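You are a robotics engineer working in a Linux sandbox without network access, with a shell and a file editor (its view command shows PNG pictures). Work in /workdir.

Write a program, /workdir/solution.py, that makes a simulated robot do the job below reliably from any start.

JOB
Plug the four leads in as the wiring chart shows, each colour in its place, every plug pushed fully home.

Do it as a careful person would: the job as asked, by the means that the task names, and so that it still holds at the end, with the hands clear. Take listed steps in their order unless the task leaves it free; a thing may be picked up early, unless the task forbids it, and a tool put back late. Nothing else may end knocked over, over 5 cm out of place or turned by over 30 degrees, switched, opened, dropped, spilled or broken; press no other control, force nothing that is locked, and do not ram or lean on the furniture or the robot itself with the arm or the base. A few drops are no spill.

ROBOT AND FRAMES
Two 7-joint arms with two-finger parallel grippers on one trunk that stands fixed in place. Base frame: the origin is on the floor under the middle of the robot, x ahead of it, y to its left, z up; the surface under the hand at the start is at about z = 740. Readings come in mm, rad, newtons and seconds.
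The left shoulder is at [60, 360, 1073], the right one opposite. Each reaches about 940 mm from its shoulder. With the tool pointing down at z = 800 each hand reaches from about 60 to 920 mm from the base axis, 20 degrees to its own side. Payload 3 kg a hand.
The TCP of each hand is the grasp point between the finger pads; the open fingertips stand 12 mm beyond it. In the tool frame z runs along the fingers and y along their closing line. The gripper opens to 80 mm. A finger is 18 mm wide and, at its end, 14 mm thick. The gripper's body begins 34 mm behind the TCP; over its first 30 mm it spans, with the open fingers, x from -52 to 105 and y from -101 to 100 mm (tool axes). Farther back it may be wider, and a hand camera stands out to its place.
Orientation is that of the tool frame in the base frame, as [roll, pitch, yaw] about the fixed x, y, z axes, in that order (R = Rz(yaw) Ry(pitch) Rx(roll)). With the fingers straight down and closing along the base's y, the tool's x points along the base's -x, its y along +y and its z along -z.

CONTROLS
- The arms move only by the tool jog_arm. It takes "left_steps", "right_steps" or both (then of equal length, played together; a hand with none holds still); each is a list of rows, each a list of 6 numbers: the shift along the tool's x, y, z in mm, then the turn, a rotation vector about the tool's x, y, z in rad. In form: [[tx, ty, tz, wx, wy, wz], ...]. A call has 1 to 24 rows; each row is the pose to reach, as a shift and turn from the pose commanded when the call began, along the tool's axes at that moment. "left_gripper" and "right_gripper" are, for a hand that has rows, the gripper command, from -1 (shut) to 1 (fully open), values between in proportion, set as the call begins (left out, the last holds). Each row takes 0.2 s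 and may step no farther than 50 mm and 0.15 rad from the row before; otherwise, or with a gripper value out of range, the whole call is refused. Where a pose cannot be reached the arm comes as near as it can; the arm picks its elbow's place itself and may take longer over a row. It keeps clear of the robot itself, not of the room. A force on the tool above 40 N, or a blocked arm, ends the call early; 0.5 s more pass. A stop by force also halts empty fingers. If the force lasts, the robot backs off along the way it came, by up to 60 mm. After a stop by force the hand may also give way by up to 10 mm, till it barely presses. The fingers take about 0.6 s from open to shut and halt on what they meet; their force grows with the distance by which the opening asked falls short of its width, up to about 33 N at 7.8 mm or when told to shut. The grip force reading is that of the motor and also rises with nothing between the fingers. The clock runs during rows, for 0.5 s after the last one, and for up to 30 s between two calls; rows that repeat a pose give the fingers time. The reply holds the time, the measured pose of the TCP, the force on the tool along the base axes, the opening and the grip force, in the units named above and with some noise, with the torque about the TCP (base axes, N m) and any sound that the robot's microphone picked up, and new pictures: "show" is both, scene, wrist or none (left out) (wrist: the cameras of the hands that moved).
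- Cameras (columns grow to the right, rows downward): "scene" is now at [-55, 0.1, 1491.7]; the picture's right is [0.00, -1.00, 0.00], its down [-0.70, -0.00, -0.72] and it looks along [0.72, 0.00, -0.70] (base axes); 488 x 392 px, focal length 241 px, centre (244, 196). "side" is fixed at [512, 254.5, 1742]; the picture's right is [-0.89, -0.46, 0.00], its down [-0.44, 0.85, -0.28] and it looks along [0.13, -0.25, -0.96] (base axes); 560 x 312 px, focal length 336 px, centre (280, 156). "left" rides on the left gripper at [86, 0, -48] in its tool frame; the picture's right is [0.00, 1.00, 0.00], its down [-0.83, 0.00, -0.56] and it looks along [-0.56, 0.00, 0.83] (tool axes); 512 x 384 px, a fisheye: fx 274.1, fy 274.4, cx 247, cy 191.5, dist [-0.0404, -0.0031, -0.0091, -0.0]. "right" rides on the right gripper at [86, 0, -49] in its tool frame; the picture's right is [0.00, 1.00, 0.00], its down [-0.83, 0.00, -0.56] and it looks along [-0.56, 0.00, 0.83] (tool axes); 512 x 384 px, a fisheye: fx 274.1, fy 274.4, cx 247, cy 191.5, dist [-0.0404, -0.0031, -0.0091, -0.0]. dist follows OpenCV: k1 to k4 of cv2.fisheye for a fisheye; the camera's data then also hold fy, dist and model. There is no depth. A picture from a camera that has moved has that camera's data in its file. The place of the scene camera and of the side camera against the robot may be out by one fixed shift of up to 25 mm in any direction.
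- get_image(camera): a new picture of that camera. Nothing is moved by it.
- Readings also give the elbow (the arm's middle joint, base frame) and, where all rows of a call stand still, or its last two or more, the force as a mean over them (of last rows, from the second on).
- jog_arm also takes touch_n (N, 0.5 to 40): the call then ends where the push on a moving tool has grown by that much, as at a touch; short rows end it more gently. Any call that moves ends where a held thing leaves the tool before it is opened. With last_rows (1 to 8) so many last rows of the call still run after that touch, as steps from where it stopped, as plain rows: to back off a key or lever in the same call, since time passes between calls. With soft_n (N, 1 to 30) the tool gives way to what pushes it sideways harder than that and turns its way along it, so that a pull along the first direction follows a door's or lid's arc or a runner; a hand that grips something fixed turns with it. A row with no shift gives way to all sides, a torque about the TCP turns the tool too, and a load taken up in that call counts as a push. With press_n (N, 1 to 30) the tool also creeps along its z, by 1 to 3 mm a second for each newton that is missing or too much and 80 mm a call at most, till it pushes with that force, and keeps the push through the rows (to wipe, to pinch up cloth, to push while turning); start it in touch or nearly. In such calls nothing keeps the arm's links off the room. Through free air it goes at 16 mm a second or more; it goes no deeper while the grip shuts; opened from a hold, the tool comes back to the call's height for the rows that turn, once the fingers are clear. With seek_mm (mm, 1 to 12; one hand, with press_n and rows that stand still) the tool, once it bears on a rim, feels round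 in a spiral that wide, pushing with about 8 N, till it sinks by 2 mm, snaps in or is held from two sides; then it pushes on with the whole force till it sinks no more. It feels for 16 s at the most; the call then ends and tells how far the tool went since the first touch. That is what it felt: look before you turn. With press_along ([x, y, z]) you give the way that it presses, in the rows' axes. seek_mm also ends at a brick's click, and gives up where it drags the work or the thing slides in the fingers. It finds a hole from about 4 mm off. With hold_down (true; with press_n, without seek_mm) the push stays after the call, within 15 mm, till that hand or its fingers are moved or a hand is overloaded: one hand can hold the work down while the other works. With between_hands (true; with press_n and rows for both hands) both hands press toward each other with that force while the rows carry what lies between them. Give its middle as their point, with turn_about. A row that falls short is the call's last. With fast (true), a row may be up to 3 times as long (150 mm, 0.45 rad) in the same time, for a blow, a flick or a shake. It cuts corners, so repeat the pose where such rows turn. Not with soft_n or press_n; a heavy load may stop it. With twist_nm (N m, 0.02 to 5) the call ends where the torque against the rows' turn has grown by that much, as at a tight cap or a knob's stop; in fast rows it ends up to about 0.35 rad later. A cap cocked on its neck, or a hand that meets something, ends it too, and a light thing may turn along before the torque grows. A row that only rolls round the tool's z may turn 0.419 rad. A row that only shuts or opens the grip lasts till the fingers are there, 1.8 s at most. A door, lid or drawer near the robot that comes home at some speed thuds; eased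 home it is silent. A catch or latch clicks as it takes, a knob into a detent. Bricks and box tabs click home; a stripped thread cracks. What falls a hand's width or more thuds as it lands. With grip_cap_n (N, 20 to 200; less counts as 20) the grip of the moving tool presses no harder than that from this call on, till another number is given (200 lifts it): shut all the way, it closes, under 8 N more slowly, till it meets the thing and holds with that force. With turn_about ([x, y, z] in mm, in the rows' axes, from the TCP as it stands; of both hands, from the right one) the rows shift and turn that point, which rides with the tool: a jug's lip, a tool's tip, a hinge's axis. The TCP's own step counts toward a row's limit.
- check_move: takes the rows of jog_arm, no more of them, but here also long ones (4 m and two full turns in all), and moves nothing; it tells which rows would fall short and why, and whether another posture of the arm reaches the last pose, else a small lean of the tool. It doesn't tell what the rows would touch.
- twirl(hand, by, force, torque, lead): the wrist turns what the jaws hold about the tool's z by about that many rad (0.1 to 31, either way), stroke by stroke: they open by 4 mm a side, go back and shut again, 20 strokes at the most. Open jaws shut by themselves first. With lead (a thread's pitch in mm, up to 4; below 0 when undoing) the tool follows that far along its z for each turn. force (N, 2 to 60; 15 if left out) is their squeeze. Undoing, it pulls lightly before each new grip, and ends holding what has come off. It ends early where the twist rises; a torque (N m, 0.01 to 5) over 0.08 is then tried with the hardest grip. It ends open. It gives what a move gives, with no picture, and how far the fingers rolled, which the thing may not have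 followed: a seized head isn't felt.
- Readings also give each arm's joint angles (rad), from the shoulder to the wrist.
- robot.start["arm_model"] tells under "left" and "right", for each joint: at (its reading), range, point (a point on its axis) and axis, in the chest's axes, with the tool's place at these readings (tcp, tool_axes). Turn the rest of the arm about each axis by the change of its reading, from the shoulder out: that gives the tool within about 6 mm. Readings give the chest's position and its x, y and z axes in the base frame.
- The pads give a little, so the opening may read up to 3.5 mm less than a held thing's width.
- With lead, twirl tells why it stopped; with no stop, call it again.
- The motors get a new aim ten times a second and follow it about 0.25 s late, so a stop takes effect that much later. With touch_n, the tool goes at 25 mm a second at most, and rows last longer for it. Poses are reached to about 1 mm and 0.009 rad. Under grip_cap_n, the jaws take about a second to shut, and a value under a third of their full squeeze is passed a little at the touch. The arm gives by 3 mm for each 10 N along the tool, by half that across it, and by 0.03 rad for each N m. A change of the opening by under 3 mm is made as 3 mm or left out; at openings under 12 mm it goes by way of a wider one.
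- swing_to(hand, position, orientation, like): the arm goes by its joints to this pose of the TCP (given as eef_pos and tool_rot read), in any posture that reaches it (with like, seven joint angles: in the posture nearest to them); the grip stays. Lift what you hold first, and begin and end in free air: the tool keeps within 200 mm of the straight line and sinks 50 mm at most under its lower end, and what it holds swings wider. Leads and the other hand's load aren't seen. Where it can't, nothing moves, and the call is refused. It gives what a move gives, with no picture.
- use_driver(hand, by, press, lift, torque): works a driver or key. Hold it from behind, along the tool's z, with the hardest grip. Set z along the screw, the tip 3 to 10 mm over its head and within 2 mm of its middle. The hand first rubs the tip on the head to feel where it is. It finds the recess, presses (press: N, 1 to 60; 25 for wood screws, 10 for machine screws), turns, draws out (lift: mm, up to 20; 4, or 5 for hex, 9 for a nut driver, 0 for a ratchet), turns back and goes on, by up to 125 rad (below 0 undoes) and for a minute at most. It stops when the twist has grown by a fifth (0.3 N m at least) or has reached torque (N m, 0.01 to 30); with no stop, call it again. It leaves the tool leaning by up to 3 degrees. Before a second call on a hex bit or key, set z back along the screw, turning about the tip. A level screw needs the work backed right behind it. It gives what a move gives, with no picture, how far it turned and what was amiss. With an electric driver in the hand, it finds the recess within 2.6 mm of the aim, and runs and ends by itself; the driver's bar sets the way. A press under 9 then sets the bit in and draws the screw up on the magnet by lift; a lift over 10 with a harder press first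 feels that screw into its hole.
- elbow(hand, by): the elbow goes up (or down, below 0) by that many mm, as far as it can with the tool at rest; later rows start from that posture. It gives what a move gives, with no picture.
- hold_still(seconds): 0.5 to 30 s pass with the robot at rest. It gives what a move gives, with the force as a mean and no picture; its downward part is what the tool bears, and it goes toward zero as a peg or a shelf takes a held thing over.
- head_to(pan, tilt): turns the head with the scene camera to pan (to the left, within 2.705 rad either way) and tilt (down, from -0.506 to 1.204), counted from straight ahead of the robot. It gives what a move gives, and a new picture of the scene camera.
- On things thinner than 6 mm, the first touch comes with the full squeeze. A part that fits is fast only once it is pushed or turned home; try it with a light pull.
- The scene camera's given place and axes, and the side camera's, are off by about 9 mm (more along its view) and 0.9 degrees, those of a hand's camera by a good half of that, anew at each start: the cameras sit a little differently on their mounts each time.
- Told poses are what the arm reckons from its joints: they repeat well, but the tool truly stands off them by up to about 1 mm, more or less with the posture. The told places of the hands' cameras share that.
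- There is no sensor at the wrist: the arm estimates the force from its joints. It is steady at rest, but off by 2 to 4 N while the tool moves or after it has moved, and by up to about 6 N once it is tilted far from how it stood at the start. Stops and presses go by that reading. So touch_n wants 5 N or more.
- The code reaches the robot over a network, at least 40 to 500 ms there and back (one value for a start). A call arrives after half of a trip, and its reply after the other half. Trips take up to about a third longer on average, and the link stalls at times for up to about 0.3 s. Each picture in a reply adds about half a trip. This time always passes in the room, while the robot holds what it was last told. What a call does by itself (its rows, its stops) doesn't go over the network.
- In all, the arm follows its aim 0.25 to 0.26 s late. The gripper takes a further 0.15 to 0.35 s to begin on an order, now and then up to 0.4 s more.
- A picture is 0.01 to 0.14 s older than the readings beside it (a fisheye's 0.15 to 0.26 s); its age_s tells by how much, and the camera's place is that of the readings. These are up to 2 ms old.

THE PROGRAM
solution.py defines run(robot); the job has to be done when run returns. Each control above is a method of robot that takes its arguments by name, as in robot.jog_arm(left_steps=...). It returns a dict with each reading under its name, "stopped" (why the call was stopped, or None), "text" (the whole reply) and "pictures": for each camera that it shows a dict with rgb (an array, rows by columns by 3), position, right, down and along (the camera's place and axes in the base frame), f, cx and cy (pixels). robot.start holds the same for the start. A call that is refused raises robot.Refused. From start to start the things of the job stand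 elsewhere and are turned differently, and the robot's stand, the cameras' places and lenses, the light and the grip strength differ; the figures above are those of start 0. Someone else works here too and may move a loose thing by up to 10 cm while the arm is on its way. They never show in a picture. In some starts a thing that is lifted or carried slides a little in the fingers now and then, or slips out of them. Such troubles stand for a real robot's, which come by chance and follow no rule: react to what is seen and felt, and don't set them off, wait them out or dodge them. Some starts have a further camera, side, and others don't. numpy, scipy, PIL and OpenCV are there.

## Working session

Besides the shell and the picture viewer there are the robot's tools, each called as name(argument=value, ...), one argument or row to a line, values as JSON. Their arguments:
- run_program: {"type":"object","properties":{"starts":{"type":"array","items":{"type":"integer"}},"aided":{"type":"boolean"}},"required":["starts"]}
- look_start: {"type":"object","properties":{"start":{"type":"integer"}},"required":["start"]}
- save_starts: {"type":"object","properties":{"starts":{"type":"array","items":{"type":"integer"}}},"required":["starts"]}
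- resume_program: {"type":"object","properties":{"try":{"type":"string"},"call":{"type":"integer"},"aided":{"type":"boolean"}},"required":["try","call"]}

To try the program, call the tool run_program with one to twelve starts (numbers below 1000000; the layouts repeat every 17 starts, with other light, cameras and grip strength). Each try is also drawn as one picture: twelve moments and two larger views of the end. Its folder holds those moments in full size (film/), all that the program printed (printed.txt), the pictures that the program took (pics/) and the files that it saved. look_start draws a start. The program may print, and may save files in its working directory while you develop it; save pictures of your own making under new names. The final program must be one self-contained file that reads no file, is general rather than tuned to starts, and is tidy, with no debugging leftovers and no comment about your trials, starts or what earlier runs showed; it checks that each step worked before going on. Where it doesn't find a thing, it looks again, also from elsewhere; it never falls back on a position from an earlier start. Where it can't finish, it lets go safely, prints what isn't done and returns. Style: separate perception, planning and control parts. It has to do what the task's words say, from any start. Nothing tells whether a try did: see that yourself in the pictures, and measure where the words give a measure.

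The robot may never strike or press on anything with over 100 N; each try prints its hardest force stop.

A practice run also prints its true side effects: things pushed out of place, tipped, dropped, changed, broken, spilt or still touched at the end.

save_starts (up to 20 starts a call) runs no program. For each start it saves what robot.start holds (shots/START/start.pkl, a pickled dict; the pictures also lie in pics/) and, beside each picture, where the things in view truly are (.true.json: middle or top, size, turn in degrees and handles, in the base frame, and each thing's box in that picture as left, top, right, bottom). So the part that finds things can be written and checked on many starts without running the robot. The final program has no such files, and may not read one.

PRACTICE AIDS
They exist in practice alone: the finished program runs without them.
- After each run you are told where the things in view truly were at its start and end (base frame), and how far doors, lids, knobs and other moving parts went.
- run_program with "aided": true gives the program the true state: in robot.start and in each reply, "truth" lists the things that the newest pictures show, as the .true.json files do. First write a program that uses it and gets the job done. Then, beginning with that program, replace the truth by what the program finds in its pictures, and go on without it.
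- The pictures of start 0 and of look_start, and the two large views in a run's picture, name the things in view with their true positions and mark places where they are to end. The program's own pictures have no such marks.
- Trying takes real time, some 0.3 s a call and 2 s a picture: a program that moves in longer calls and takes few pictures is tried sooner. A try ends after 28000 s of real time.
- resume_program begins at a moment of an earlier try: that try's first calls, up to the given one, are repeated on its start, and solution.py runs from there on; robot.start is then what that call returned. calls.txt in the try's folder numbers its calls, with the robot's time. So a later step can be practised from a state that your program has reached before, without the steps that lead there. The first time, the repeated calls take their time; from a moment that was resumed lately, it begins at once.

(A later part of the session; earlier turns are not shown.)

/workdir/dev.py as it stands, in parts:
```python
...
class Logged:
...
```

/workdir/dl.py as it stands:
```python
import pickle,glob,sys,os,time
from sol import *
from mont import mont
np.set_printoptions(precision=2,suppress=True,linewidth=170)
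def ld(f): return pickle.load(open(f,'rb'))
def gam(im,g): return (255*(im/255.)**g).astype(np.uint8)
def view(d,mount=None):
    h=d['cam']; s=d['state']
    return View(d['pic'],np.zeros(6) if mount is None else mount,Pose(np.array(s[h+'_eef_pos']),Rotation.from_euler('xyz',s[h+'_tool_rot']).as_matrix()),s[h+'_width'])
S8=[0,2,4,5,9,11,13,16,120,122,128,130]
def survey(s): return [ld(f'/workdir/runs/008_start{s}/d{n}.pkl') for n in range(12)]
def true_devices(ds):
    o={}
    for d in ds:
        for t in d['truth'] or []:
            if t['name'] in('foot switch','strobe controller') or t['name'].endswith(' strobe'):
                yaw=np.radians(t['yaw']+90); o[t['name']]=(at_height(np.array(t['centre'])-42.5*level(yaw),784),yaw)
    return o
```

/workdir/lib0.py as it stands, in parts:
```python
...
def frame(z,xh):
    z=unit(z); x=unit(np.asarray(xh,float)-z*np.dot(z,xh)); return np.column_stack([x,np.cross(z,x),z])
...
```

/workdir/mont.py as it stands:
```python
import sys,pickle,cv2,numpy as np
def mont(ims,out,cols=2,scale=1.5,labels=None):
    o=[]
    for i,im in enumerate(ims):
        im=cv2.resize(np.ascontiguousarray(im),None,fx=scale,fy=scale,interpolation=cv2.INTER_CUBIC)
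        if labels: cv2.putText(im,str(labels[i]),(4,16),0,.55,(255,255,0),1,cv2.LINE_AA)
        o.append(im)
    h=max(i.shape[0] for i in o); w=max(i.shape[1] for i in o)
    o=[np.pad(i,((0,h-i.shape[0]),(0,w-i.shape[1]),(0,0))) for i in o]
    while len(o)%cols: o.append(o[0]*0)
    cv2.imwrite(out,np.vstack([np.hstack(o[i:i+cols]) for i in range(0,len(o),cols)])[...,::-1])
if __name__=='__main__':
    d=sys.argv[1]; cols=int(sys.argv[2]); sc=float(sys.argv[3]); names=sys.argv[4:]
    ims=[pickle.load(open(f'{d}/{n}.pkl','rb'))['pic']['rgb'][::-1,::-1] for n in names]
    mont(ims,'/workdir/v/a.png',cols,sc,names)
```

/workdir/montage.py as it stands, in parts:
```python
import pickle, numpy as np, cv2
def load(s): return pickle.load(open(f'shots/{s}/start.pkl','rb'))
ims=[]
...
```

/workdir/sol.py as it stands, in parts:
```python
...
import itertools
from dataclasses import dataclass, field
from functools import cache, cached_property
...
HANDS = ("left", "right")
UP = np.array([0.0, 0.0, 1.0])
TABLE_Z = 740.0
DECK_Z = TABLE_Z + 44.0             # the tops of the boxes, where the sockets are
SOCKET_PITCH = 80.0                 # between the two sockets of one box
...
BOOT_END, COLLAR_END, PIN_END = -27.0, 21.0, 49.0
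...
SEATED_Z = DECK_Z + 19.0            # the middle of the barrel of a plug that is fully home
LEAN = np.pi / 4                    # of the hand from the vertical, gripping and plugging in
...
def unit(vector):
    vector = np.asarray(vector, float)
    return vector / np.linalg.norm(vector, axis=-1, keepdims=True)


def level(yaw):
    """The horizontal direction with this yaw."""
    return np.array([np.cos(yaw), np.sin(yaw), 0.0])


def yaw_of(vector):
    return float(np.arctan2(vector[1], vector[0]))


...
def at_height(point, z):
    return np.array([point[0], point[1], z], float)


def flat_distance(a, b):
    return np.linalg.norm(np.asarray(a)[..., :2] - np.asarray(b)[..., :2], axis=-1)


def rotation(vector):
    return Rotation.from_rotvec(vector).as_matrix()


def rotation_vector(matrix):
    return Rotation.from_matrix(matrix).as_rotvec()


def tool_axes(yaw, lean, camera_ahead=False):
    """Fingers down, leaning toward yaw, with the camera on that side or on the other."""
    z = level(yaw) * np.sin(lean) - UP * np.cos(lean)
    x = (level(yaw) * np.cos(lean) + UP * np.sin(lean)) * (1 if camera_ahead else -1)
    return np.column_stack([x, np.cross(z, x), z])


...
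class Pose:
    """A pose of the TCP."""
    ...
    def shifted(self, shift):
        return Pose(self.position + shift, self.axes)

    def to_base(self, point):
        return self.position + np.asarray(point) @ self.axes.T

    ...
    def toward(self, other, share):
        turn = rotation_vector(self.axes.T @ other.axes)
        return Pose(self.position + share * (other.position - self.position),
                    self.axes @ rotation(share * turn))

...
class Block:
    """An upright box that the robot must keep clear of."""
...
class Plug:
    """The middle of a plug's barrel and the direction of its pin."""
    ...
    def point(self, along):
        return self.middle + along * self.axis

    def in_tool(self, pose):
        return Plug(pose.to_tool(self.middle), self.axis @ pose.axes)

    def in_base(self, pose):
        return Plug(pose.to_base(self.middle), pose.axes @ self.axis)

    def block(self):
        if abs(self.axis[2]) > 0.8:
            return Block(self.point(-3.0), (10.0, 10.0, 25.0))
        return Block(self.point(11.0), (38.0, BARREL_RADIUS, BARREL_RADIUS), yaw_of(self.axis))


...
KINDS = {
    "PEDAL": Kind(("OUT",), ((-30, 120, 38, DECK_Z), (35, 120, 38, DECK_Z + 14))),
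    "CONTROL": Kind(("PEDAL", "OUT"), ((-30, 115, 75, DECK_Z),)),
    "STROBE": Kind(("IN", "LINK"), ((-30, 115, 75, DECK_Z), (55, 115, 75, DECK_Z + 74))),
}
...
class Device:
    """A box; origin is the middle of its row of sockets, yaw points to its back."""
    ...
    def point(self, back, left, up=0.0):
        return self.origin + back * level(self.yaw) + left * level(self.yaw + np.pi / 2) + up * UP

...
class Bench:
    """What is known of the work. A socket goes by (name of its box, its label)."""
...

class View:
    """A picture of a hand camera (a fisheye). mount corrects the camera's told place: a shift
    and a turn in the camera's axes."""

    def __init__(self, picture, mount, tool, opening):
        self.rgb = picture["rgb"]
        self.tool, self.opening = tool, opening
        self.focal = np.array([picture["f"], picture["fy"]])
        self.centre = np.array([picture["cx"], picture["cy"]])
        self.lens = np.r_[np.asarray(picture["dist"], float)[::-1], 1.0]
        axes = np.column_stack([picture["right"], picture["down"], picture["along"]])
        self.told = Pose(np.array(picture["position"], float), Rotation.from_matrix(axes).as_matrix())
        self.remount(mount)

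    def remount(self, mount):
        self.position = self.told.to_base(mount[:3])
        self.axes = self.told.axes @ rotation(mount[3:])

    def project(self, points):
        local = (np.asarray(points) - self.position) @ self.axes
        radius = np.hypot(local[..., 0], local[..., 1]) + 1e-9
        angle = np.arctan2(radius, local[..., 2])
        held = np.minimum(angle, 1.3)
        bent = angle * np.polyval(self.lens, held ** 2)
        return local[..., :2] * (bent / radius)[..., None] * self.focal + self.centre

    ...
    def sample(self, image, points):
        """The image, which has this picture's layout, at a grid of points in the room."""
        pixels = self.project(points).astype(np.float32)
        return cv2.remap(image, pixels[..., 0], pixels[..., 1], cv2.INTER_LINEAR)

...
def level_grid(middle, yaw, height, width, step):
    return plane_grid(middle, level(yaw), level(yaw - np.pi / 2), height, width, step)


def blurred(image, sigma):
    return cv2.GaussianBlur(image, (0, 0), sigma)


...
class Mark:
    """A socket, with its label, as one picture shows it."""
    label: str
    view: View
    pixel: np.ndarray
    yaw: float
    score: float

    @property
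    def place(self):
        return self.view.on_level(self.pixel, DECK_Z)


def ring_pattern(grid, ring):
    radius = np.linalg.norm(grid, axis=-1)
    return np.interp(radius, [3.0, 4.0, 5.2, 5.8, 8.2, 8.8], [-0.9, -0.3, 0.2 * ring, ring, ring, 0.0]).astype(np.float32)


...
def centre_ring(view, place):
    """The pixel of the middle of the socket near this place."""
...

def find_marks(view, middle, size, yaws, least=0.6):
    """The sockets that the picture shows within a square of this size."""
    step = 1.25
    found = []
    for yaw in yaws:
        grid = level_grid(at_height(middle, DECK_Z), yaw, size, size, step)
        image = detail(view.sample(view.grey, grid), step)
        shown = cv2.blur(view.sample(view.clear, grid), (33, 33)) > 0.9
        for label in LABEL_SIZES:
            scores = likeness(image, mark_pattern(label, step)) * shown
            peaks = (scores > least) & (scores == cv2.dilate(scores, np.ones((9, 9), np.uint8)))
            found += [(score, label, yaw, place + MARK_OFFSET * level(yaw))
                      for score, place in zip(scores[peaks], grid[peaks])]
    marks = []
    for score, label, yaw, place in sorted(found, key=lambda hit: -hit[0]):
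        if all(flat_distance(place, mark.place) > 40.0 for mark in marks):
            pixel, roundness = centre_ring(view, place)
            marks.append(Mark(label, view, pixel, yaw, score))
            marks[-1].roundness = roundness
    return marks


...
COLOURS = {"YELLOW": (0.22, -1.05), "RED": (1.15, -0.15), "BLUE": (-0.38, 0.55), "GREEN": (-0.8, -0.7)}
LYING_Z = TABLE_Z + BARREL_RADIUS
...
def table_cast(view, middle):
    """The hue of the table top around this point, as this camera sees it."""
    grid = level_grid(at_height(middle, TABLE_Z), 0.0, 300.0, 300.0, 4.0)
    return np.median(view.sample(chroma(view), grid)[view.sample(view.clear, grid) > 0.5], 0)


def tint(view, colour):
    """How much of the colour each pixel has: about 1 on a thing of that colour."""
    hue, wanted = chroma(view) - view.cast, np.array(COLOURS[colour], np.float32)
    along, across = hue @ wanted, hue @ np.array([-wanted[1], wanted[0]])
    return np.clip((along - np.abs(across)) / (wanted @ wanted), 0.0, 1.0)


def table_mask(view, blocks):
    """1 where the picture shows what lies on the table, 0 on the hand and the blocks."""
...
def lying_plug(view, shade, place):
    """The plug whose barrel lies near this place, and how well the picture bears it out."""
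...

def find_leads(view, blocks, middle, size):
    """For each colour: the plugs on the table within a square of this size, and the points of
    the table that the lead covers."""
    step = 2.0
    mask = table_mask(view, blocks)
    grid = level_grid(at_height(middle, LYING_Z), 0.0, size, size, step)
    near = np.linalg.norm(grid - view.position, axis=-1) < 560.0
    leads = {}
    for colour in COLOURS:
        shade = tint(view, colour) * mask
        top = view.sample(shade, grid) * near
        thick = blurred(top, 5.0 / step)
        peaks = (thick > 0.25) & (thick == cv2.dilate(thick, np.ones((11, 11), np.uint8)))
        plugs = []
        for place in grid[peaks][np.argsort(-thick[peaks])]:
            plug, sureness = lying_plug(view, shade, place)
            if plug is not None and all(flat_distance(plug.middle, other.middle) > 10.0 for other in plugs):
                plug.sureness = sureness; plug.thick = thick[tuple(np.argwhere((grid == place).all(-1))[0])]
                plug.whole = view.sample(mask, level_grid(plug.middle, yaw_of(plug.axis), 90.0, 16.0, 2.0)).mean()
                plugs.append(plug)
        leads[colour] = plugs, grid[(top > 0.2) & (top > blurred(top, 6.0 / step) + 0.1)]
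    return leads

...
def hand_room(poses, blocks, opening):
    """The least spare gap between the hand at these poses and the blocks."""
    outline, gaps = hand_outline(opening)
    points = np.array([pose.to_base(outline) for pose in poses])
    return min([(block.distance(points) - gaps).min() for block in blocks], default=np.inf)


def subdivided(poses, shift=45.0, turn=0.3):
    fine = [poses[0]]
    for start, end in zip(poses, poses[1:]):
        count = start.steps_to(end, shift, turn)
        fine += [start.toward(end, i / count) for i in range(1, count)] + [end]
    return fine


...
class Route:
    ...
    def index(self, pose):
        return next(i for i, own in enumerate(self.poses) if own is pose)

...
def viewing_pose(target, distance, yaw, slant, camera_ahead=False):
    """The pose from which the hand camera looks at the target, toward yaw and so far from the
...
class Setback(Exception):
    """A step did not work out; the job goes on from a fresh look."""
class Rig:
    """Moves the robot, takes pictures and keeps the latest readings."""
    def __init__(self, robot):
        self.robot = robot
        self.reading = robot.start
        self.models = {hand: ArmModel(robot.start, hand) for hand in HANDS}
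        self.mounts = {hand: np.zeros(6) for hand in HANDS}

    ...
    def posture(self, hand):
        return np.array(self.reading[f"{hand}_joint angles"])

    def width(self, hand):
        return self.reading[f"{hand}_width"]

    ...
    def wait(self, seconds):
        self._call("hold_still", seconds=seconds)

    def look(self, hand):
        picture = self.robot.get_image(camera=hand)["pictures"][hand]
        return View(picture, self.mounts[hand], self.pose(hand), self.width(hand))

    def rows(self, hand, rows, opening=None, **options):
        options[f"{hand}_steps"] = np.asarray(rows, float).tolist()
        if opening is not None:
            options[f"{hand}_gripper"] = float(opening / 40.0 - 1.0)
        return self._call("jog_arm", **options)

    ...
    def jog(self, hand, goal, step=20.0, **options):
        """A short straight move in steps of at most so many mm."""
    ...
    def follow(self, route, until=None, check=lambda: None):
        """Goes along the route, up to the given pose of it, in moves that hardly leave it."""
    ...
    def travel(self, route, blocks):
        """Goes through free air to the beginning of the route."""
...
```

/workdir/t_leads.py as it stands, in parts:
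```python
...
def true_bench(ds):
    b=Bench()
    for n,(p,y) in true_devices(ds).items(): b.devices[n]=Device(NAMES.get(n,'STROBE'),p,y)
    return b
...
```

```bash
cd /workdir && python3 - <<'E'
s=open('parts/p2_see.py').read()
s=s.replace('''class View:
    """A picture of a hand camera (a fisheye). mount corrects the camera's told place: a shift
    and a turn in the camera's axes."""

    def __init__(self, picture, mount, tool, opening):
        self.rgb = picture["rgb"]
        self.tool, self.opening = tool, opening
''','''@dataclass(eq=False)
class Camera:
    """What has been learnt of a hand camera: the shift and turn, in its own axes, that correct
    its told place, and the hue that the table top has in its pictures."""
    mount: np.ndarray = field(default_factory=lambda: np.zeros(6))
    cast: np.ndarray = None


class View:
    """A picture of a hand camera (a fisheye), with the hand's pose and opening."""

    def __init__(self, picture, camera, tool, opening):
        self.rgb = picture["rgb"]
        self.camera, self.tool, self.opening = camera, tool, opening
''').replace('''        self.remount(mount)

    def remount(self, mount):
        self.position = self.told.to_base(mount[:3])
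        self.axes = self.told.axes @ rotation(mount[3:])
''','''
    @property
    def position(self):
        return self.told.to_base(self.camera.mount[:3])

    @property
    def axes(self):
        return self.told.axes @ cv2.Rodrigues(self.camera.mount[3:])[0]
''')
open('parts/p2_see.py','w').write(s)
s=open('parts/p2b_sockets.py').read()
s=s.replace('least=0.6)','least=0.69)').replace('''            pixel, roundness = centre_ring(view, place)
            marks.append(Mark(label, view, pixel, yaw, score))
            marks[-1].roundness = roundness
''','''            marks.append(Mark(label, view, centre_ring(view, place)[0], yaw, score))
''')
s+='''

def group_marks(marks):
    """The marks that show one and the same socket, socket by socket."""
    groups = []
    for mark in sorted(marks, key=lambda mark: -mark.score):
        same = [group for group in groups if flat_distance(group[0].place, mark.place) < 45.0]
        if not same:
            groups.append([mark])
        elif same[0][0].label == mark.label:
            same[0].append(mark)
    return groups


def calibrate(groups):
    """Corrects the cameras' mounts so that all pictures agree on where the sockets are."""
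    cameras = list({id(mark.view.camera): mark.view.camera for group in groups for mark in group}.values())
    spread = np.array([4.0, 4.0, 8.0, 0.008, 0.008, 0.008])
    count = 6 * len(cameras)

    def misfit(unknowns):
        for camera, mount in zip(cameras, unknowns[:count].reshape(-1, 6)):
            camera.mount = mount * spread
        errors = [mark.view.project(at_height(place, DECK_Z)) - mark.pixel
                  for group, place in zip(groups, unknowns[count:].reshape(-1, 2)) for mark in group]
        return np.r_[2.0 * np.ravel(errors), unknowns[:count]]

    unknowns = np.r_[np.zeros(count), np.ravel([group[0].place[:2] for group in groups])]
    for loss in ("linear", "soft_l1"):
        unknowns = least_squares(misfit, unknowns, loss=loss, f_scale=2.0).x
    misfit(unknowns)


def assemble_devices(groups):
    """The boxes that these sockets make up, and the places of the sockets left over."""
    sockets = [(group[0].label, np.median([mark.place for mark in group], 0),
                np.mean([mark.yaw for mark in group])) for group in groups]
    devices, spare = [], set(range(len(sockets)))
    for (i, (first, left, yaw)), (j, (second, right, _)) in itertools.permutations(enumerate(sockets), 2):
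        for name, kind in KINDS.items():
            beside = flat_distance(left + SOCKET_PITCH * level(yaw - np.pi / 2), right) < 20.0
            if kind.labels == (first, second) and beside:
                devices.append(Device(name, (left + right) / 2, yaw_of(left - right) - np.pi / 2))
                spare -= {i, j}
    lone = [i for i in spare if (sockets[i][0],) == KINDS["PEDAL"].labels]
    if len(lone) == 1 and any(device.kind == "CONTROL" for device in devices):
        devices.append(Device("PEDAL", *sockets[lone[0]][1:]))
        spare -= set(lone)
    return devices, [sockets[i][1] for i in spare]
'''
open('parts/p2b_sockets.py','w').write(s)
s=open('parts/p2c_leads.py').read()
s=s.replace('view.cast,','view.camera.cast,').replace('thick > 0.25','thick > 0.47')
s=s.replace('''            if plug is not None and all(flat_distance(plug.middle, other.middle) > 10.0 for other in plugs):
                plug.sureness = sureness; plug.thick = thick[tuple(np.argwhere((grid == place).all(-1))[0])]
                plug.whole = view.sample(mask, level_grid(plug.middle, yaw_of(plug.axis), 90.0, 16.0, 2.0)).mean()
                plugs.append(plug)
''','''            if sureness > 0.15 and all(flat_distance(plug.middle, other.middle) > 10.0 for other in plugs):
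                plugs.append(plug)
''')
s=s[:s.index('def find_leads')]+'''def note_leads(bench, view, colours):
    """Puts what the picture shows of these leads in the place of what was known of that part
    of the table."""
    step, reach = 2.0, 500.0
    mask = table_mask(view, bench.blocks())
    inner = cv2.erode(mask, np.ones((25, 25), np.uint8), borderValue=0)
    grid = level_grid(at_height(view.position, LYING_Z), 0.0, 800.0, 800.0, step)

    def shown(points, image):
        seen = view.sample(image, points) > 0.5
        return seen & (np.linalg.norm(points - view.position, axis=-1) < reach)

    def whole(plug):
        return shown(np.array([[plug.point(-30.0), plug.point(20.0)]]), inner).all()

    for colour in colours:
        shade = tint(view, colour) * mask
        top = view.sample(shade, grid) * shown(grid, mask)
        thick = blurred(top, 5.0 / step)
        peaks = (thick > 0.47) & (thick == cv2.dilate(thick, np.ones((11, 11), np.uint8)))
        fits = [lying_plug(view, shade, place) for place in grid[peaks][np.argsort(-thick[peaks])]]
        fresh = [plug for plug, sureness in fits if sureness > 0.15 and whole(plug)]
        plugs = []
        for plug in fresh + [plug for plug in bench.loose.get(colour, []) if not whole(plug)]:
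            if all(flat_distance(plug.middle, other.middle) > 12.0 for other in plugs):
                plugs.append(plug)
        bench.loose[colour] = plugs[:2]
        points = grid[(top > 0.2) & (top > blurred(top, 6.0 / step) + 0.1)]
        old = bench.cords.get(colour, points[:0])
        bench.cords[colour] = np.vstack([points, old[~shown(old[None], mask)[0]] if len(old) else old])
'''
open('parts/p2c_leads.py','w').write(s)
s=open('parts/p5_rig.py').read()
s=s.replace("self.mounts = {hand: np.zeros(6) for hand in HANDS}","self.cameras = {hand: Camera() for hand in HANDS}").replace("self.mounts[hand]","self.cameras[hand]")
open('parts/p5_rig.py','w').write(s)
d=open('dl.py').read()
d=d.replace("def view(d,mount=None):","def view(d,cam=None):").replace("np.zeros(6) if mount is None else mount","cam or Camera()")
open('dl.py','w').write(d)
E
cat > parts/p4_plan.py <<'E'


# ---- Picking a plug up and bringing it to its socket

OPENING = 30.0                      # of the fingers, to take a plug and to let it go
TOUCH_Z = TABLE_Z + 16.0            # of the TCP when the leaning fingers touch the table
CARRY_Z = TABLE_Z + 365.0           # of the TCP when a whole lead hangs from the hand
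PIN_DEPTH = PIN_END - (SEATED_Z - DECK_Z)


def gripping_pose(plug):
    axes = tool_axes(yaw_of(plug.axis), LEAN, camera_ahead=True)
    return Pose(at_height(plug.point(-4.0), TOUCH_Z), axes)


def usual_hold():
    """A plug that was gripped off the table, in the tool frame."""
    plug = Plug(LYING_Z * UP, level(0.0))
    return plug.in_tool(gripping_pose(plug))


def standing_pose(hold, tip, yaw):
    """The pose, leaning toward yaw, at which the held plug stands upright on this point."""
    axes = tool_axes(yaw, np.arctan2(hold.axis[0], hold.axis[2]))
    return Pose(tip - axes @ hold.point(PIN_END), axes)


def finger_room(bench, colour, plug):
    """The gap between the other leads and the patch of table that the fingers sweep."""
    patch = Block(plug.point(-2.0), (9.0, OPENING / 2 + 14.0, 50.0), yaw_of(plug.axis))
    others = [points for other, points in bench.cords.items() if other != colour and len(points)]
    others += [np.array([other.point(along) for along in range(-27, 50, 4)])
               for plugs in bench.loose.values() for other in plugs if other is not plug]
    gaps = np.sort(patch.distance(np.vstack(others))) if others else []
    return gaps[3] if len(gaps) > 3 else np.inf


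def free_spots(bench, colour, socket):
    """Places in front of the socket where the lead's other plug can be laid, best first."""
    place = bench.place(socket)
    others = [points for other, points in bench.cords.items() if other != colour]
    others += [[plug.point(PIN_END)] for other, plugs in bench.loose.items() if other != colour for plug in plugs]
    others = np.vstack([np.zeros((1, 3)), *others])
    boxes = [block for device in bench.devices.values() for block in device.blocks()]
    rated = []
    for yaw, distance in itertools.product(np.radians(np.arange(-40, 41, 10)), (230.0, 200.0)):
        spot = at_height(place - distance * level(yaw), LYING_Z)
        room = min(flat_distance(others, spot + along * level(yaw)).min() for along in (-20.0, 10.0, 40.0))
        front = min(block.distance(spot) for block in boxes)
        rated.append((min(room, 55.0) + 0.5 * min(front, 175.0) - 15.0 * abs(yaw), spot))
    return [spot for _, spot in sorted(rated, key=lambda pair: -pair[0])]


@dataclass
class Plan:
    """How one plug gets into its socket. The poses all lie on the route."""
    colour: str
    plug: Plug
    socket: tuple
    yaw: float                      # the hand leans this way as it plugs in
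    spot: np.ndarray                # where the lead's other plug is laid, if that is loose
    turn: int                       # which way round the hand turns to stand the plug up
    poses: dict
    route: Route = None

    @property
    def hand(self):
        return self.route.hand


def key_poses(bench, plug, socket, yaw, spot, turn):
    """The poses of a hand from its look at the plug to the plug's seat, by name."""
    grip, place = gripping_pose(plug), bench.place(socket)
    seat = standing_pose(usual_hold(), place - PIN_DEPTH * UP, yaw)
    poses = {"look": grip.shifted(100.0 * UP - 45.0 * plug.axis), "above": grip.shifted(40.0 * UP),
             "grip": grip, "lifted": grip.shifted(105.0 * UP)}
    ready = seat.shifted((PIN_DEPTH + 35.0) * UP - 75.0 * level(yaw))
    if spot is not None:
        way = unit(at_height(place - spot, 0.0))
        axes = tool_axes(yaw_of(way), LEAN, camera_ahead=True)
        poses["raised"] = Pose(at_height(plug.point(-40.0), CARRY_Z), grip.axes)
        poses["carried"] = Pose(at_height(spot + 70.0 * way, CARRY_Z), axes)
        poses["landed"] = Pose(at_height(spot + 70.0 * way, CARRY_Z - 70.0), axes)
        poses["lowered"] = Pose(at_height(spot + 115.0 * way, ready.position[2] + 15.0), axes)
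    last = list(poses.values())[-1]
    halfway = last.toward(ready, 0.5)
    roll = rotation_vector(last.axes.T @ ready.axes)
    if np.linalg.norm(roll) > 2.2 and roll[2] * turn < 0:
        halfway = Pose(halfway.position, halfway.axes @ rotation(np.pi * unit(roll)))
    poses.update(halfway=halfway.shifted(15.0 * UP), ready=ready,
                 hover=seat.shifted((PIN_DEPTH + 25.0) * UP), seat=seat)
    return poses


def with_routes(plan, bench, model, postures=None):
    """The plan with the best route that this arm has for it, or None."""
    blocks = bench.blocks()
    poses = list(plan.poses.values())
    if hand_room(subdivided(poses, 25.0, 0.2), blocks, OPENING) < 0:
        return None
    routes = model.routes(poses, blocks, 0 if postures is not None else len(poses) - 2, postures)
    return replace(plan, route=routes[0]) if routes else None


def plan_plugging(bench, models, colour, plug, socket):
    """The best plan for this plug and socket, or None."""
    first = not any(end in bench.plugged for end in bench.wiring[colour])
    spots = free_spots(bench, colour, socket)[:2] if first else [None]
    facing = bench.devices[socket[0]].yaw
    side = plug.middle[1] + bench.place(socket)[1]
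    best = None
    for spot, swerve in itertools.product(spots, (0.0, -0.3, 0.3)):
        yaw = np.clip(facing, -0.25, 0.25) + swerve
        for hand, turn in itertools.product(HANDS if side > 0 else HANDS[::-1], (-1, 1)):
            plan = Plan(colour, plug, socket, yaw, spot, turn, key_poses(bench, plug, socket, yaw, spot, turn))
            plan = with_routes(plan, bench, models[hand])
            if plan is not None and (best is None or plan.route.cost < best.route.cost):
                best = plan
        if best is not None and best.route.cost < 4.0:
            break
    return best
E
sed -i 's/from dataclasses import dataclass, field/from dataclasses import dataclass, field, replace/' parts/p1_base.py
cat > parts/p6_job.py <<'E'


UNSURVEYED = [Block(np.array([950.0, 0.0, TABLE_Z]), (250.0, 600.0, 120.0)),
              Block(np.array([1080.0, 0.0, TABLE_Z]), (170.0, 600.0, 290.0))]
# Views of the left hand, mirrored for the right: target x, y, distance, yaw, slant, camera ahead.
SURVEY = ((620, 300, 380, 0.0, 0.2, False), (740, 290, 320, 0.3, 0.5, False), (700, 200, 300, 0.0, 0.0, True),
          (720, 80, 300, -0.8, 0.7, False), (620, 50, 380, 0.0, 0.2, False))


class Job:
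    def __init__(self, robot):
        self.rig = Rig(robot)
        self.bench = Bench()
        self.parked = set()

    def blocks(self):
        return self.bench.blocks() if self.bench.devices else UNSURVEYED

    def go(self, hand, poses):
        """Takes the hand to the first of these poses that it can reach."""
        for pose in poses:
            routes = self.rig.models[hand].routes([pose], self.blocks())
            routes.sort(key=lambda route: route.cost + 0.5 * np.linalg.norm(route.postures[0] - self.rig.posture(hand)))
            if routes and hand_room([pose], self.blocks(), 80.0) > 10.0:
                self.parked.discard(hand)
                return self.rig.travel(routes[0], self.blocks())
        raise Setback(f"the {hand} hand cannot reach its place")

    def park(self, hand):
        if hand not in self.parked:
            side = 1 if hand == "left" else -1
            self.go(hand, [Pose(np.array([330.0, side * 520.0, TABLE_Z + 340.0]), tool_axes(0.0, 0.0))])
            self.parked.add(hand)

    def make_way_for(self, hand):
        self.park(HANDS[hand == "left"])
        self.parked.discard(hand)

    def survey(self):
        views, marks = [], []
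        for hand, side in (("right", -1), ("left", 1)):
            self.make_way_for(hand)
            for x, y, distance, yaw, slant, ahead in SURVEY:
                target = np.array([x, side * y, DECK_Z])
                self.go(hand, [viewing_pose(target, distance, side * yaw, slant, ahead)])
                view = self.rig.look(hand)
                if view.camera.cast is None:
                    view.camera.cast = table_cast(view, target - 60.0 * level(0.0))
                views.append(view)
                marks += find_marks(view, np.array([770.0, target[1], 0.0]), 640.0, np.radians(np.arange(-42, 43, 7)))
        groups = group_marks(marks)
        calibrate(groups)
        devices, spare = assemble_devices(groups)
        strobes = sorted([d for d in devices if d.kind == "STROBE"], key=lambda d: -d.origin[1])
        for device in devices:
            device.name = device.kind
        for i, device in enumerate(strobes):
            device.name = f"STROBE {i + 1}"
        self.bench.devices = {device.name: device for device in devices}
        self.bench.wiring = {"YELLOW": (("PEDAL", "OUT"), ("CONTROL", "PEDAL")), "RED": (("CONTROL", "OUT"), ("STROBE 1", "IN")),
                             "BLUE": (("STROBE 1", "LINK"), ("STROBE 2", "IN")), "GREEN": (("STROBE 2", "LINK"), ("STROBE 3", "IN"))}
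        for view in sorted(views, key=lambda view: -view.axes[2, 2]):
            note_leads(self.bench, view, COLOURS)
        print(len(devices), spare, {c: len(p) for c, p in self.bench.loose.items()})

    def open_ends(self, colour):
        return [socket for socket in self.bench.wiring[colour] if socket not in self.bench.plugged]

    def look_at_table(self, hand):
        view = self.rig.look(hand)
        note_leads(self.bench, view, [colour for colour in self.bench.wiring if self.open_ends(colour)])
        return view

    def choose(self, colour):
        bench, plans = self.bench, []
        for plug in bench.loose[colour]:
            for rank, socket in enumerate(self.open_ends(colour)):
                plan = plan_plugging(bench, self.rig.models, colour, plug, socket)
                if plan is not None:
                    room = finger_room(bench, colour, plug)
                    plans.append((plan.route.cost + 2.0 * rank + np.interp(room, [0.0, 3.0, 15.0], [30.0, 5.0, 0.0]), plan))
        if not plans:
            raise Setback(f"no {colour} plug can be taken")
        return min(plans, key=lambda pair: pair[0])[1]

    def aim(self, plan):
        """Brings the hand over the plug, as it lies now, and gives the plan that fits that."""
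        rig, bench, hand = self.rig, self.bench, plan.hand
        self.make_way_for(hand)
        rig.travel(plan.route, bench.blocks())
        rig.grip(hand, OPENING)
        self.look_at_table(hand)
        near = [plug for plug in bench.loose[plan.colour] if flat_distance(plug.middle, plan.plug.middle) < 25.0 and plug is not plan.plug]
        if not near:
            raise Setback(f"the {plan.colour} plug is not where it was")
        poses = key_poses(bench, near[0], plan.socket, plan.yaw, plan.spot, plan.turn)
        plan = with_routes(replace(plan, plug=near[0], poses=poses), bench, rig.models[hand], rig.posture(hand)[None])
        if plan is None:
            raise Setback("the plug lies otherwise than was thought")
        return plan

    def pick(self, plan):
        rig, hand = self.rig, plan.hand
        rig.jog(hand, plan.poses["above"])
        rig.look(hand)
        rig.jog(hand, plan.poses["grip"].shifted(8.0 * UP))
        rig.jog(hand, plan.poses["grip"].shifted(-5.0 * UP), step=2.0, touch_n=6.0)
        rig.look(hand)
        rig.grip(hand, 0.0)
        rig.look(hand)
        if not 11.0 < rig.width(hand) < 15.0:
            raise Setback(f"the fingers missed the {plan.colour} plug")
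        rig.jog(hand, plan.poses["above"])

    def insert(self, plan):
        rig, hand = self.rig, plan.hand
        hold = usual_hold()
        place = self.bench.place(plan.socket)
        rig.jog(hand, standing_pose(hold, place + 6.0 * UP, plan.yaw))
        rig.look(hand)
        rig.jog(hand, standing_pose(hold, place - 12.0 * UP, plan.yaw), step=2.0, touch_n=12.0)
        if hold.in_base(rig.pose(hand)).point(PIN_END)[2] > DECK_Z - 6.0:
            rig.look(hand)
            rig.rows(hand, np.zeros((1, 6)), press_n=12.0, seek_mm=7.0, press_along=hold.axis.tolist())
        rig.jog(hand, rig.pose(hand).shifted((standing_pose(hold, place, 0).position[2] - PIN_DEPTH - 9.0 - rig.pose(hand).position[2]) * UP), step=2.0, touch_n=28.0)
        rig.look(hand)
        rig.grip(hand, OPENING)
        here = rig.pose(hand)
        rig.jog(hand, here.shifted(-70.0 * here.axes[:, 2]))
        rig.look(hand)
        self.bench.plugged.add(plan.socket)

    def plug_in(self, colour):
        rig = self.rig
        plan = self.aim(self.choose(colour))
        print(colour, plan.socket, plan.hand, "cost %.1f" % plan.route.cost, "turn", plan.turn, "spot", plan.spot)
        self.pick(plan)
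        self.bench.loose[colour], self.bench.cords[colour] = [], np.zeros((0, 3))
        for name in ("lifted", "carried", "lowered", "ready", "hover"):
            if name in plan.poses:
                rig.follow(plan.route, plan.poses[name])
                if name == "carried":
                    rig.wait(1.5)
                rig.look(plan.hand)
        self.insert(plan)
        if plan.spot is not None:
            self.go(plan.hand, [viewing_pose(plan.spot + 40.0 * level(0.0), 330.0, 0.0, 0.2)])
            self.look_at_table(plan.hand)
            print("  other end", [(p.middle.round(), round(np.degrees(yaw_of(p.axis)))) for p in self.bench.loose[colour]])
E
python3 build.py
cat > solution.py <<'E'
import sys
sys.path.insert(0,'/workdir')
from sol import *
from dev import Logged
import pickle
def run(robot):
    job=Job(Logged(robot))
    job.survey()
    pickle.dump((job.rig.cameras,job.bench),open('state.pkl','wb'))
    try:
        for colour in job.bench.wiring:
            while job.open_ends(colour): job.plug_in(colour)
    except Setback as e: print('SETBACK',e)
E
cat > t_plan.py <<'E'
from dl import *
from t_leads import true_bench,true_plug
class R: pass
for s in S8[:6]:
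    ds=survey(s); r=R(); r.start=ld(f'runs/008_start{s}/start.pkl'); j=Job(r)
    b=true_bench(ds); nm={'foot switch':'PEDAL','strobe controller':'CONTROL','first strobe':'STROBE 1','second strobe':'STROBE 2','third strobe':'STROBE 3'}
    b.devices={nm[k]:v for k,v in b.devices.items()}; j.bench=b
    b.wiring={"YELLOW": (("PEDAL", "OUT"), ("CONTROL", "PEDAL")), "RED": (("CONTROL", "OUT"), ("STROBE 1", "IN")),"BLUE": (("STROBE 1", "LINK"), ("STROBE 2", "IN")), "GREEN": (("STROBE 2", "LINK"), ("STROBE 3", "IN"))}
    cams={h:Camera(ld('mounts.pkl')[s][h]) for h in HANDS}
    for n in (0,2,3,4,1,6,8,9,10,7):
        v=view(ds[n],cams[ds[n]['cam']])
        if v.camera.cast is None: v.camera.cast=table_cast(v,np.array([560,v.position[1]*.7,0]))
        note_leads(b,v,COLOURS)
    print(s,{c:(len(p),len(b.cords[c])) for c,p in b.loose.items()})
    for c in b.wiring:
        for k in range(2):
            t=time.time()
            try: p=j.choose(c)
            except Setback as e: print('  ',e); break
            print('  ',c,p.socket,p.hand,'cost %.1f'%p.route.cost,p.turn,'yaw %.2f'%p.yaw,p.spot,'room %.0f'%finger_room(b,c,p.plug),'t %.1f'%(time.time()-t))
            b.plugged.add(p.socket); b.cords[c]=np.zeros((0,3))
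            b.loose[c]=[Plug(p.spot,unit(at_height(p.spot-b.place(p.socket),0)))] if k==0 else []
E
python3 t_plan.py
```

```text
0 {'YELLOW': (2, 676), 'RED': (2, 694), 'BLUE': (2, 577), 'GREEN': (2, 596)}
   YELLOW ('PEDAL', 'OUT') left cost 1.8 -1 yaw -0.11 [693.09 472.73 747.  ] room 75 t 2.5
   YELLOW ('CONTROL', 'PEDAL') left cost 1.0 -1 yaw -0.14 None room 92 t 0.2
   no RED plug can be taken
   BLUE ('STROBE 1', 'LINK') left cost 2.6 -1 yaw -0.49 [575.52  21.51 747.  ] room 91 t 5.8
   BLUE ('STROBE 2', 'IN') right cost 0.8 -1 yaw 0.07 None room 28 t 0.2
   GREEN ('STROBE 2', 'LINK') right cost 1.7 1 yaw 0.07 [ 592.89 -214.93  747.  ] room 91 t 3.2
   GREEN ('STROBE 3', 'IN') right cost 0.8 -1 yaw 0.16 None room 44 t 0.5
2 {'YELLOW': (2, 639), 'RED': (2, 672), 'BLUE': (2, 569), 'GREEN': (2, 570)}
   YELLOW ('CONTROL', 'PEDAL') right cost 1.8 1 yaw 0.03 [544.94  91.49 747.  ] room 75 t 3.9
   no YELLOW plug can be taken
   no RED plug can be taken
   BLUE ('STROBE 1', 'LINK') right cost 1.4 1 yaw -0.19 [548.52  14.51 747.  ] room 45 t 5.9
   BLUE ('STROBE 2', 'IN') right cost 1.2 -1 yaw 0.00 None room 44 t 0.3
   no GREEN plug can be taken
4 {'YELLOW': (2, 622), 'RED': (2, 663), 'BLUE': (2, 661), 'GREEN': (2, 593)}
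   YELLOW ('CONTROL', 'PEDAL') right cost 3.2 1 yaw 0.37 [503.68 180.27 747.  ] room 55 t 6.0
   YELLOW ('PEDAL', 'OUT') left cost 1.6 -1 yaw -0.33 None room 44 t 0.3
   no RED plug can be taken
   no BLUE plug can be taken
   GREEN ('STROBE 2', 'LINK') left cost 1.3 -1 yaw 0.07 [ 475.39 -213.87  747.  ] room 73 t 5.2
   GREEN ('STROBE 3', 'IN') right cost 1.5 -1 yaw 0.32 None room 51 t 0.2
5 {'YELLOW': (2, 584), 'RED': (2, 668), 'BLUE': (2, 642), 'GREEN': (2, 566)}
   YELLOW ('PEDAL', 'OUT') left cost 3.7 -1 yaw -0.18 [537.63 536.82 747.  ] room 40 t 5.2
   no YELLOW plug can be taken
   RED ('CONTROL', 'OUT') right cost 4.6 1 yaw 0.39 [478.64 188.51 747.  ] room 55 t 8.5
   RED ('STROBE 1', 'IN') left cost 1.6 -1 yaw 0.02 None room 87 t 0.2
   BLUE ('STROBE 1', 'LINK') right cost 1.6 1 yaw 0.02 [493.08 109.93 747.  ] room 94 t 4.8
   BLUE ('STROBE 2', 'IN') right cost 0.8 -1 yaw 0.28 None room 50 t 0.3
   GREEN ('STROBE 2', 'LINK') left cost 1.0 -1 yaw -0.02 [ 504.81 -135.25  747.  ] room 91 t 1.7
   GREEN ('STROBE 3', 'IN') right cost 1.3 -1 yaw -0.02 None room 637 t 0.3
9 {'YELLOW': (2, 654), 'RED': (2, 618), 'BLUE': (2, 624), 'GREEN': (2, 569)}
   YELLOW ('CONTROL', 'PEDAL') left cost 5.3 -1 yaw -0.23 [484.31 316.   747.  ] room 53 t 5.0
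   YELLOW ('PEDAL', 'OUT') left cost 0.7 -1 yaw -0.35 None room 86 t 0.2
   RED ('STROBE 1', 'IN') left cost 3.9 -1 yaw -0.03 [503.92 164.46 747.  ] room 69 t 7.3
   no RED plug can be taken
   no BLUE plug can be taken
   GREEN ('STROBE 2', 'LINK') right cost 4.3 1 yaw 0.33 [508.92 -95.46 747.  ] room 91 t 10.2
   GREEN ('STROBE 3', 'IN') left cost 1.4 -1 yaw -0.16 None room 231 t 0.3
11 {'YELLOW': (2, 678), 'RED': (2, 636), 'BLUE': (2, 661), 'GREEN': (2, 606)}
   YELLOW ('PEDAL', 'OUT') left cost 1.8 -1 yaw 0.03 [642.34 579.52 747.  ] room 89 t 3.7
   YELLOW ('CONTROL', 'PEDAL') left cost 0.8 -1 yaw -0.12 None room 12 t 0.3
   RED ('STROBE 1', 'IN') right cost 2.2 1 yaw 0.27 [560.92 165.46 747.  ] room 91 t 5.7
   RED ('CONTROL', 'OUT') left cost 1.2 -1 yaw -0.12 None room 110 t 0.2
   BLUE ('STROBE 1', 'LINK') left cost 1.8 -1 yaw -0.03 [558.13  85.51 747.  ] room 88 t 4.4
   BLUE ('STROBE 2', 'IN') left cost 0.7 -1 yaw 0.21 None room 43 t 0.3
   GREEN ('STROBE 2', 'LINK') left cost 0.7 -1 yaw -0.09 [571.18 -89.14 747.  ] room 90 t 1.4
   GREEN ('STROBE 3', 'IN') right cost 0.8 -1 yaw 0.10 None room inf t 0.2
```

```bash
cd /workdir && cat > tb.py <<'E'
from dl import *
NAMES={'foot switch':'PEDAL','strobe controller':'CONTROL'}
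NM={'foot switch':'PEDAL','strobe controller':'CONTROL','first strobe':'STROBE 1','second strobe':'STROBE 2','third strobe':'STROBE 3'}
WIR={"YELLOW": (("PEDAL", "OUT"), ("CONTROL", "PEDAL")), "RED": (("CONTROL", "OUT"), ("STROBE 1", "IN")),"BLUE": (("STROBE 1", "LINK"), ("STROBE 2", "IN")), "GREEN": (("STROBE 2", "LINK"), ("STROBE 3", "IN"))}
def true_plug(t):
    y=np.radians(t['yaw']+90); tl=np.radians(t['tilt']); ax=level(y)*np.sin(tl)-UP*np.cos(tl)
    return Plug(np.array(t['centre'])-11*ax,ax)
class R: pass
def job_for(s):
    ds=survey(s); r=R(); r.start=ld(f'runs/008_start{s}/start.pkl'); j=Job(r); b=j.bench
    for n,(p,y) in true_devices(ds).items(): b.devices[NM[n]]=Device(NAMES.get(n,'STROBE'),p,y,NM[n])
    b.wiring=WIR
    cams={h:Camera(ld('mounts.pkl')[s][h]) for h in HANDS}
    for n in (0,2,3,4,1,6,8,9,10,7):
        v=view(ds[n],cams[ds[n]['cam']])
        if v.camera.cast is None: v.camera.cast=table_cast(v,np.array([560,v.position[1]*.7,0]))
        note_leads(b,v,COLOURS)
    return j
E
python3 - <<'E'
from tb import *
def diag(j,c,plug,socket,spot):
    b=j.bench; yaw=np.clip(b.devices[socket[0]].yaw,-.25,.25)
    print(c,plug.middle,round(np.degrees(yaw_of(plug.axis))),socket,b.place(socket),'%.2f'%b.devices[socket[0]].yaw,spot)
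    for turn in (-1,1):
        P=key_poses(b,plug,socket,yaw,spot,turn); K=list(P)
        print('  room',{k:round(hand_room(subdivided([P[a],P[k]],25,.2),b.blocks(),OPENING)) for a,k in zip(K,K[1:]) if hand_room(subdivided([P[a],P[k]],25,.2),b.blocks(),OPENING)<3},end=' ')
        for h in HANDS:
            f=None
            for i in range(len(K)-2,-1,-1):
                L=[P[k] for k in K[i:]]
                if not j.rig.models[h].routes(L,b.blocks(),len(L)-2): f=K[i]; break
            print(h,turn,f,end='; ')
        print()
j=job_for(0); b=j.bench; b.plugged|=set(WIR['YELLOW'])
for so in WIR['RED']: diag(j,'RED',b.loose['RED'][0],so,free_spots(b,'RED',so)[0])
j=job_for(2); b=j.bench; b.plugged|={WIR['YELLOW'][1]}
sp=np.array([545,91,747.]); diag(j,'YELLOW',Plug(sp,unit(at_height(sp-b.place(WIR['YELLOW'][1]),0))),WIR['YELLOW'][0],None)
for c in ('RED','GREEN'):
  for so in WIR[c]: diag(j,c,b.loose[c][0],so,free_spots(b,c,so)[0])
j=job_for(4); b=j.bench
for c in ('RED','BLUE'):
  for so in WIR[c]: diag(j,c,b.loose[c][0],so,free_spots(b,c,so)[0])
print(j.rig.models['left'].low,j.rig.models['left'].high)
E
```

```text
RED [ 659.2  -292.02  747.  ] 5 ('CONTROL', 'OUT') [816.35 133.3  784.  ] -0.14 [589.84 173.24 747.  ]
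  room {} left -1 lifted; right -1 hover; 
  room {} left 1 lifted; right 1 hover; 
RED [ 659.2  -292.02  747.  ] 5 ('STROBE 1', 'IN') [806.91  21.37 784.  ] -0.19 [609.95  56.1  747.  ]
  room {} left -1 lifted; right -1 halfway; 
  room {} left 1 lowered; right 1 lifted; 
YELLOW [545.  91. 747.] -150 ('PEDAL', 'OUT') [795.53 303.52 784.  ] 0.03 None
  room {'seat': -8} left -1 None; right -1 hover; 
  room {'seat': -8} left 1 None; right 1 hover; 
RED [ 608.71 -339.73  747.  ] 11 ('CONTROL', 'OUT') [746.92 126.54 784.  ] 0.03 [516.92 126.54 747.  ]
  room {} left -1 raised; right -1 halfway; 
  room {} left 1 raised; right 1 lifted; 
RED [ 608.71 -339.73  747.  ] 11 ('STROBE 1', 'IN') [779.91  14.37 784.  ] -0.19 [579.91  14.37 747.  ]
  room {} left -1 raised; right -1 halfway; 
  room {} left 1 landed; right 1 lifted; 
GREEN [504.67 -83.43 747.  ] 37 ('STROBE 2', 'LINK') [ 759.5 -255.   784. ] 0.00 [ 529.5 -255.   747. ]
  room {} left -1 hover; right -1 lifted; 
  room {} left 1 hover; right 1 lifted; 
GREEN [504.67 -83.43 747.  ] 37 ('STROBE 3', 'IN') [ 801.15 -352.56  784.  ] -0.56 [ 601.97 -237.56  747.  ]
  room {'seat': 3} left -1 hover; right -1 lifted; 
  room {'seat': 3} left 1 hover; right 1 lifted; 
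RED [ 491.51 -301.9   747.  ] 26 ('CONTROL', 'OUT') [725.39 179.13 784.  ] 0.07 [498.89 139.19 747.  ]
  room {} left -1 raised; right -1 halfway; 
  room {} left 1 raised; right 1 lifted; 
RED [ 491.51 -301.9   747.  ] 26 ('STROBE 1', 'IN') [706.91  60.22 784.  ] -0.10 [490.78 138.89 747.  ]
  room {} left -1 raised; right -1 halfway; 
  room {} left 1 lowered; right 1 raised; 
BLUE [510.13 267.86 747.  ] -39 ('STROBE 1', 'LINK') [698.55 -19.34 784.  ] -0.10 [468.55 -19.34 747.  ]
  room {} left -1 lifted; right -1 ready; 
  room {} left 1 halfway; right 1 ready; 
BLUE [510.13 267.86 747.  ] -39 ('STROBE 2', 'IN') [ 699.81 -134.06  784.  ] 0.07 [ 469.81 -134.06  747.  ]
  room {} left -1 lifted; right -1 raised; 
  room {} left 1 halfway; right 1 raised; 
[-2.86 -1.73 -2.86  0.1  -2.86 -0.58 -3.65] [2.86 1.73 2.86 3.04 2.86 3.12 2.08]
```

```bash
cd /workdir && python3 - <<'E'
from dl import *
ims=[]
for s in (0,2,4,5,9,11,13,16):
    st=ld(f'shots/{s}/start.pkl'); p=st['pictures']['scene']
    G=level_grid(np.array([650,0,740.]),0,1200,1700,4.)
    d=G-np.array(p['position']); z=d@np.array(p['along'])
    u=(d@np.array(p['right']))/z*p['f']+p['cx']; v=(d@np.array(p['down']))/z*p['f']+p['cy']
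    im=cv2.remap(p['rgb'],u.astype('f4'),v.astype('f4'),1); im=gam(im,.7).copy()
    for x in range(200,1200,200): cv2.line(im,(0,int((1250-x)/4)),(8,int((1250-x)/4)),(255,255,0)); cv2.putText(im,str(x),(10,int((1250-x)/4)+4),0,.35,(255,255,0))
    for y in range(-600,601,200): cv2.line(im,(int((850-y)/4),285),(int((850-y)/4),300),(255,255,0)); cv2.putText(im,str(y),(int((850-y)/4)-12,282),0,.35,(255,255,0))
    ims.append(im)
mont(ims,'v/a.png',4,1)
E
```

```text
(no output)
```

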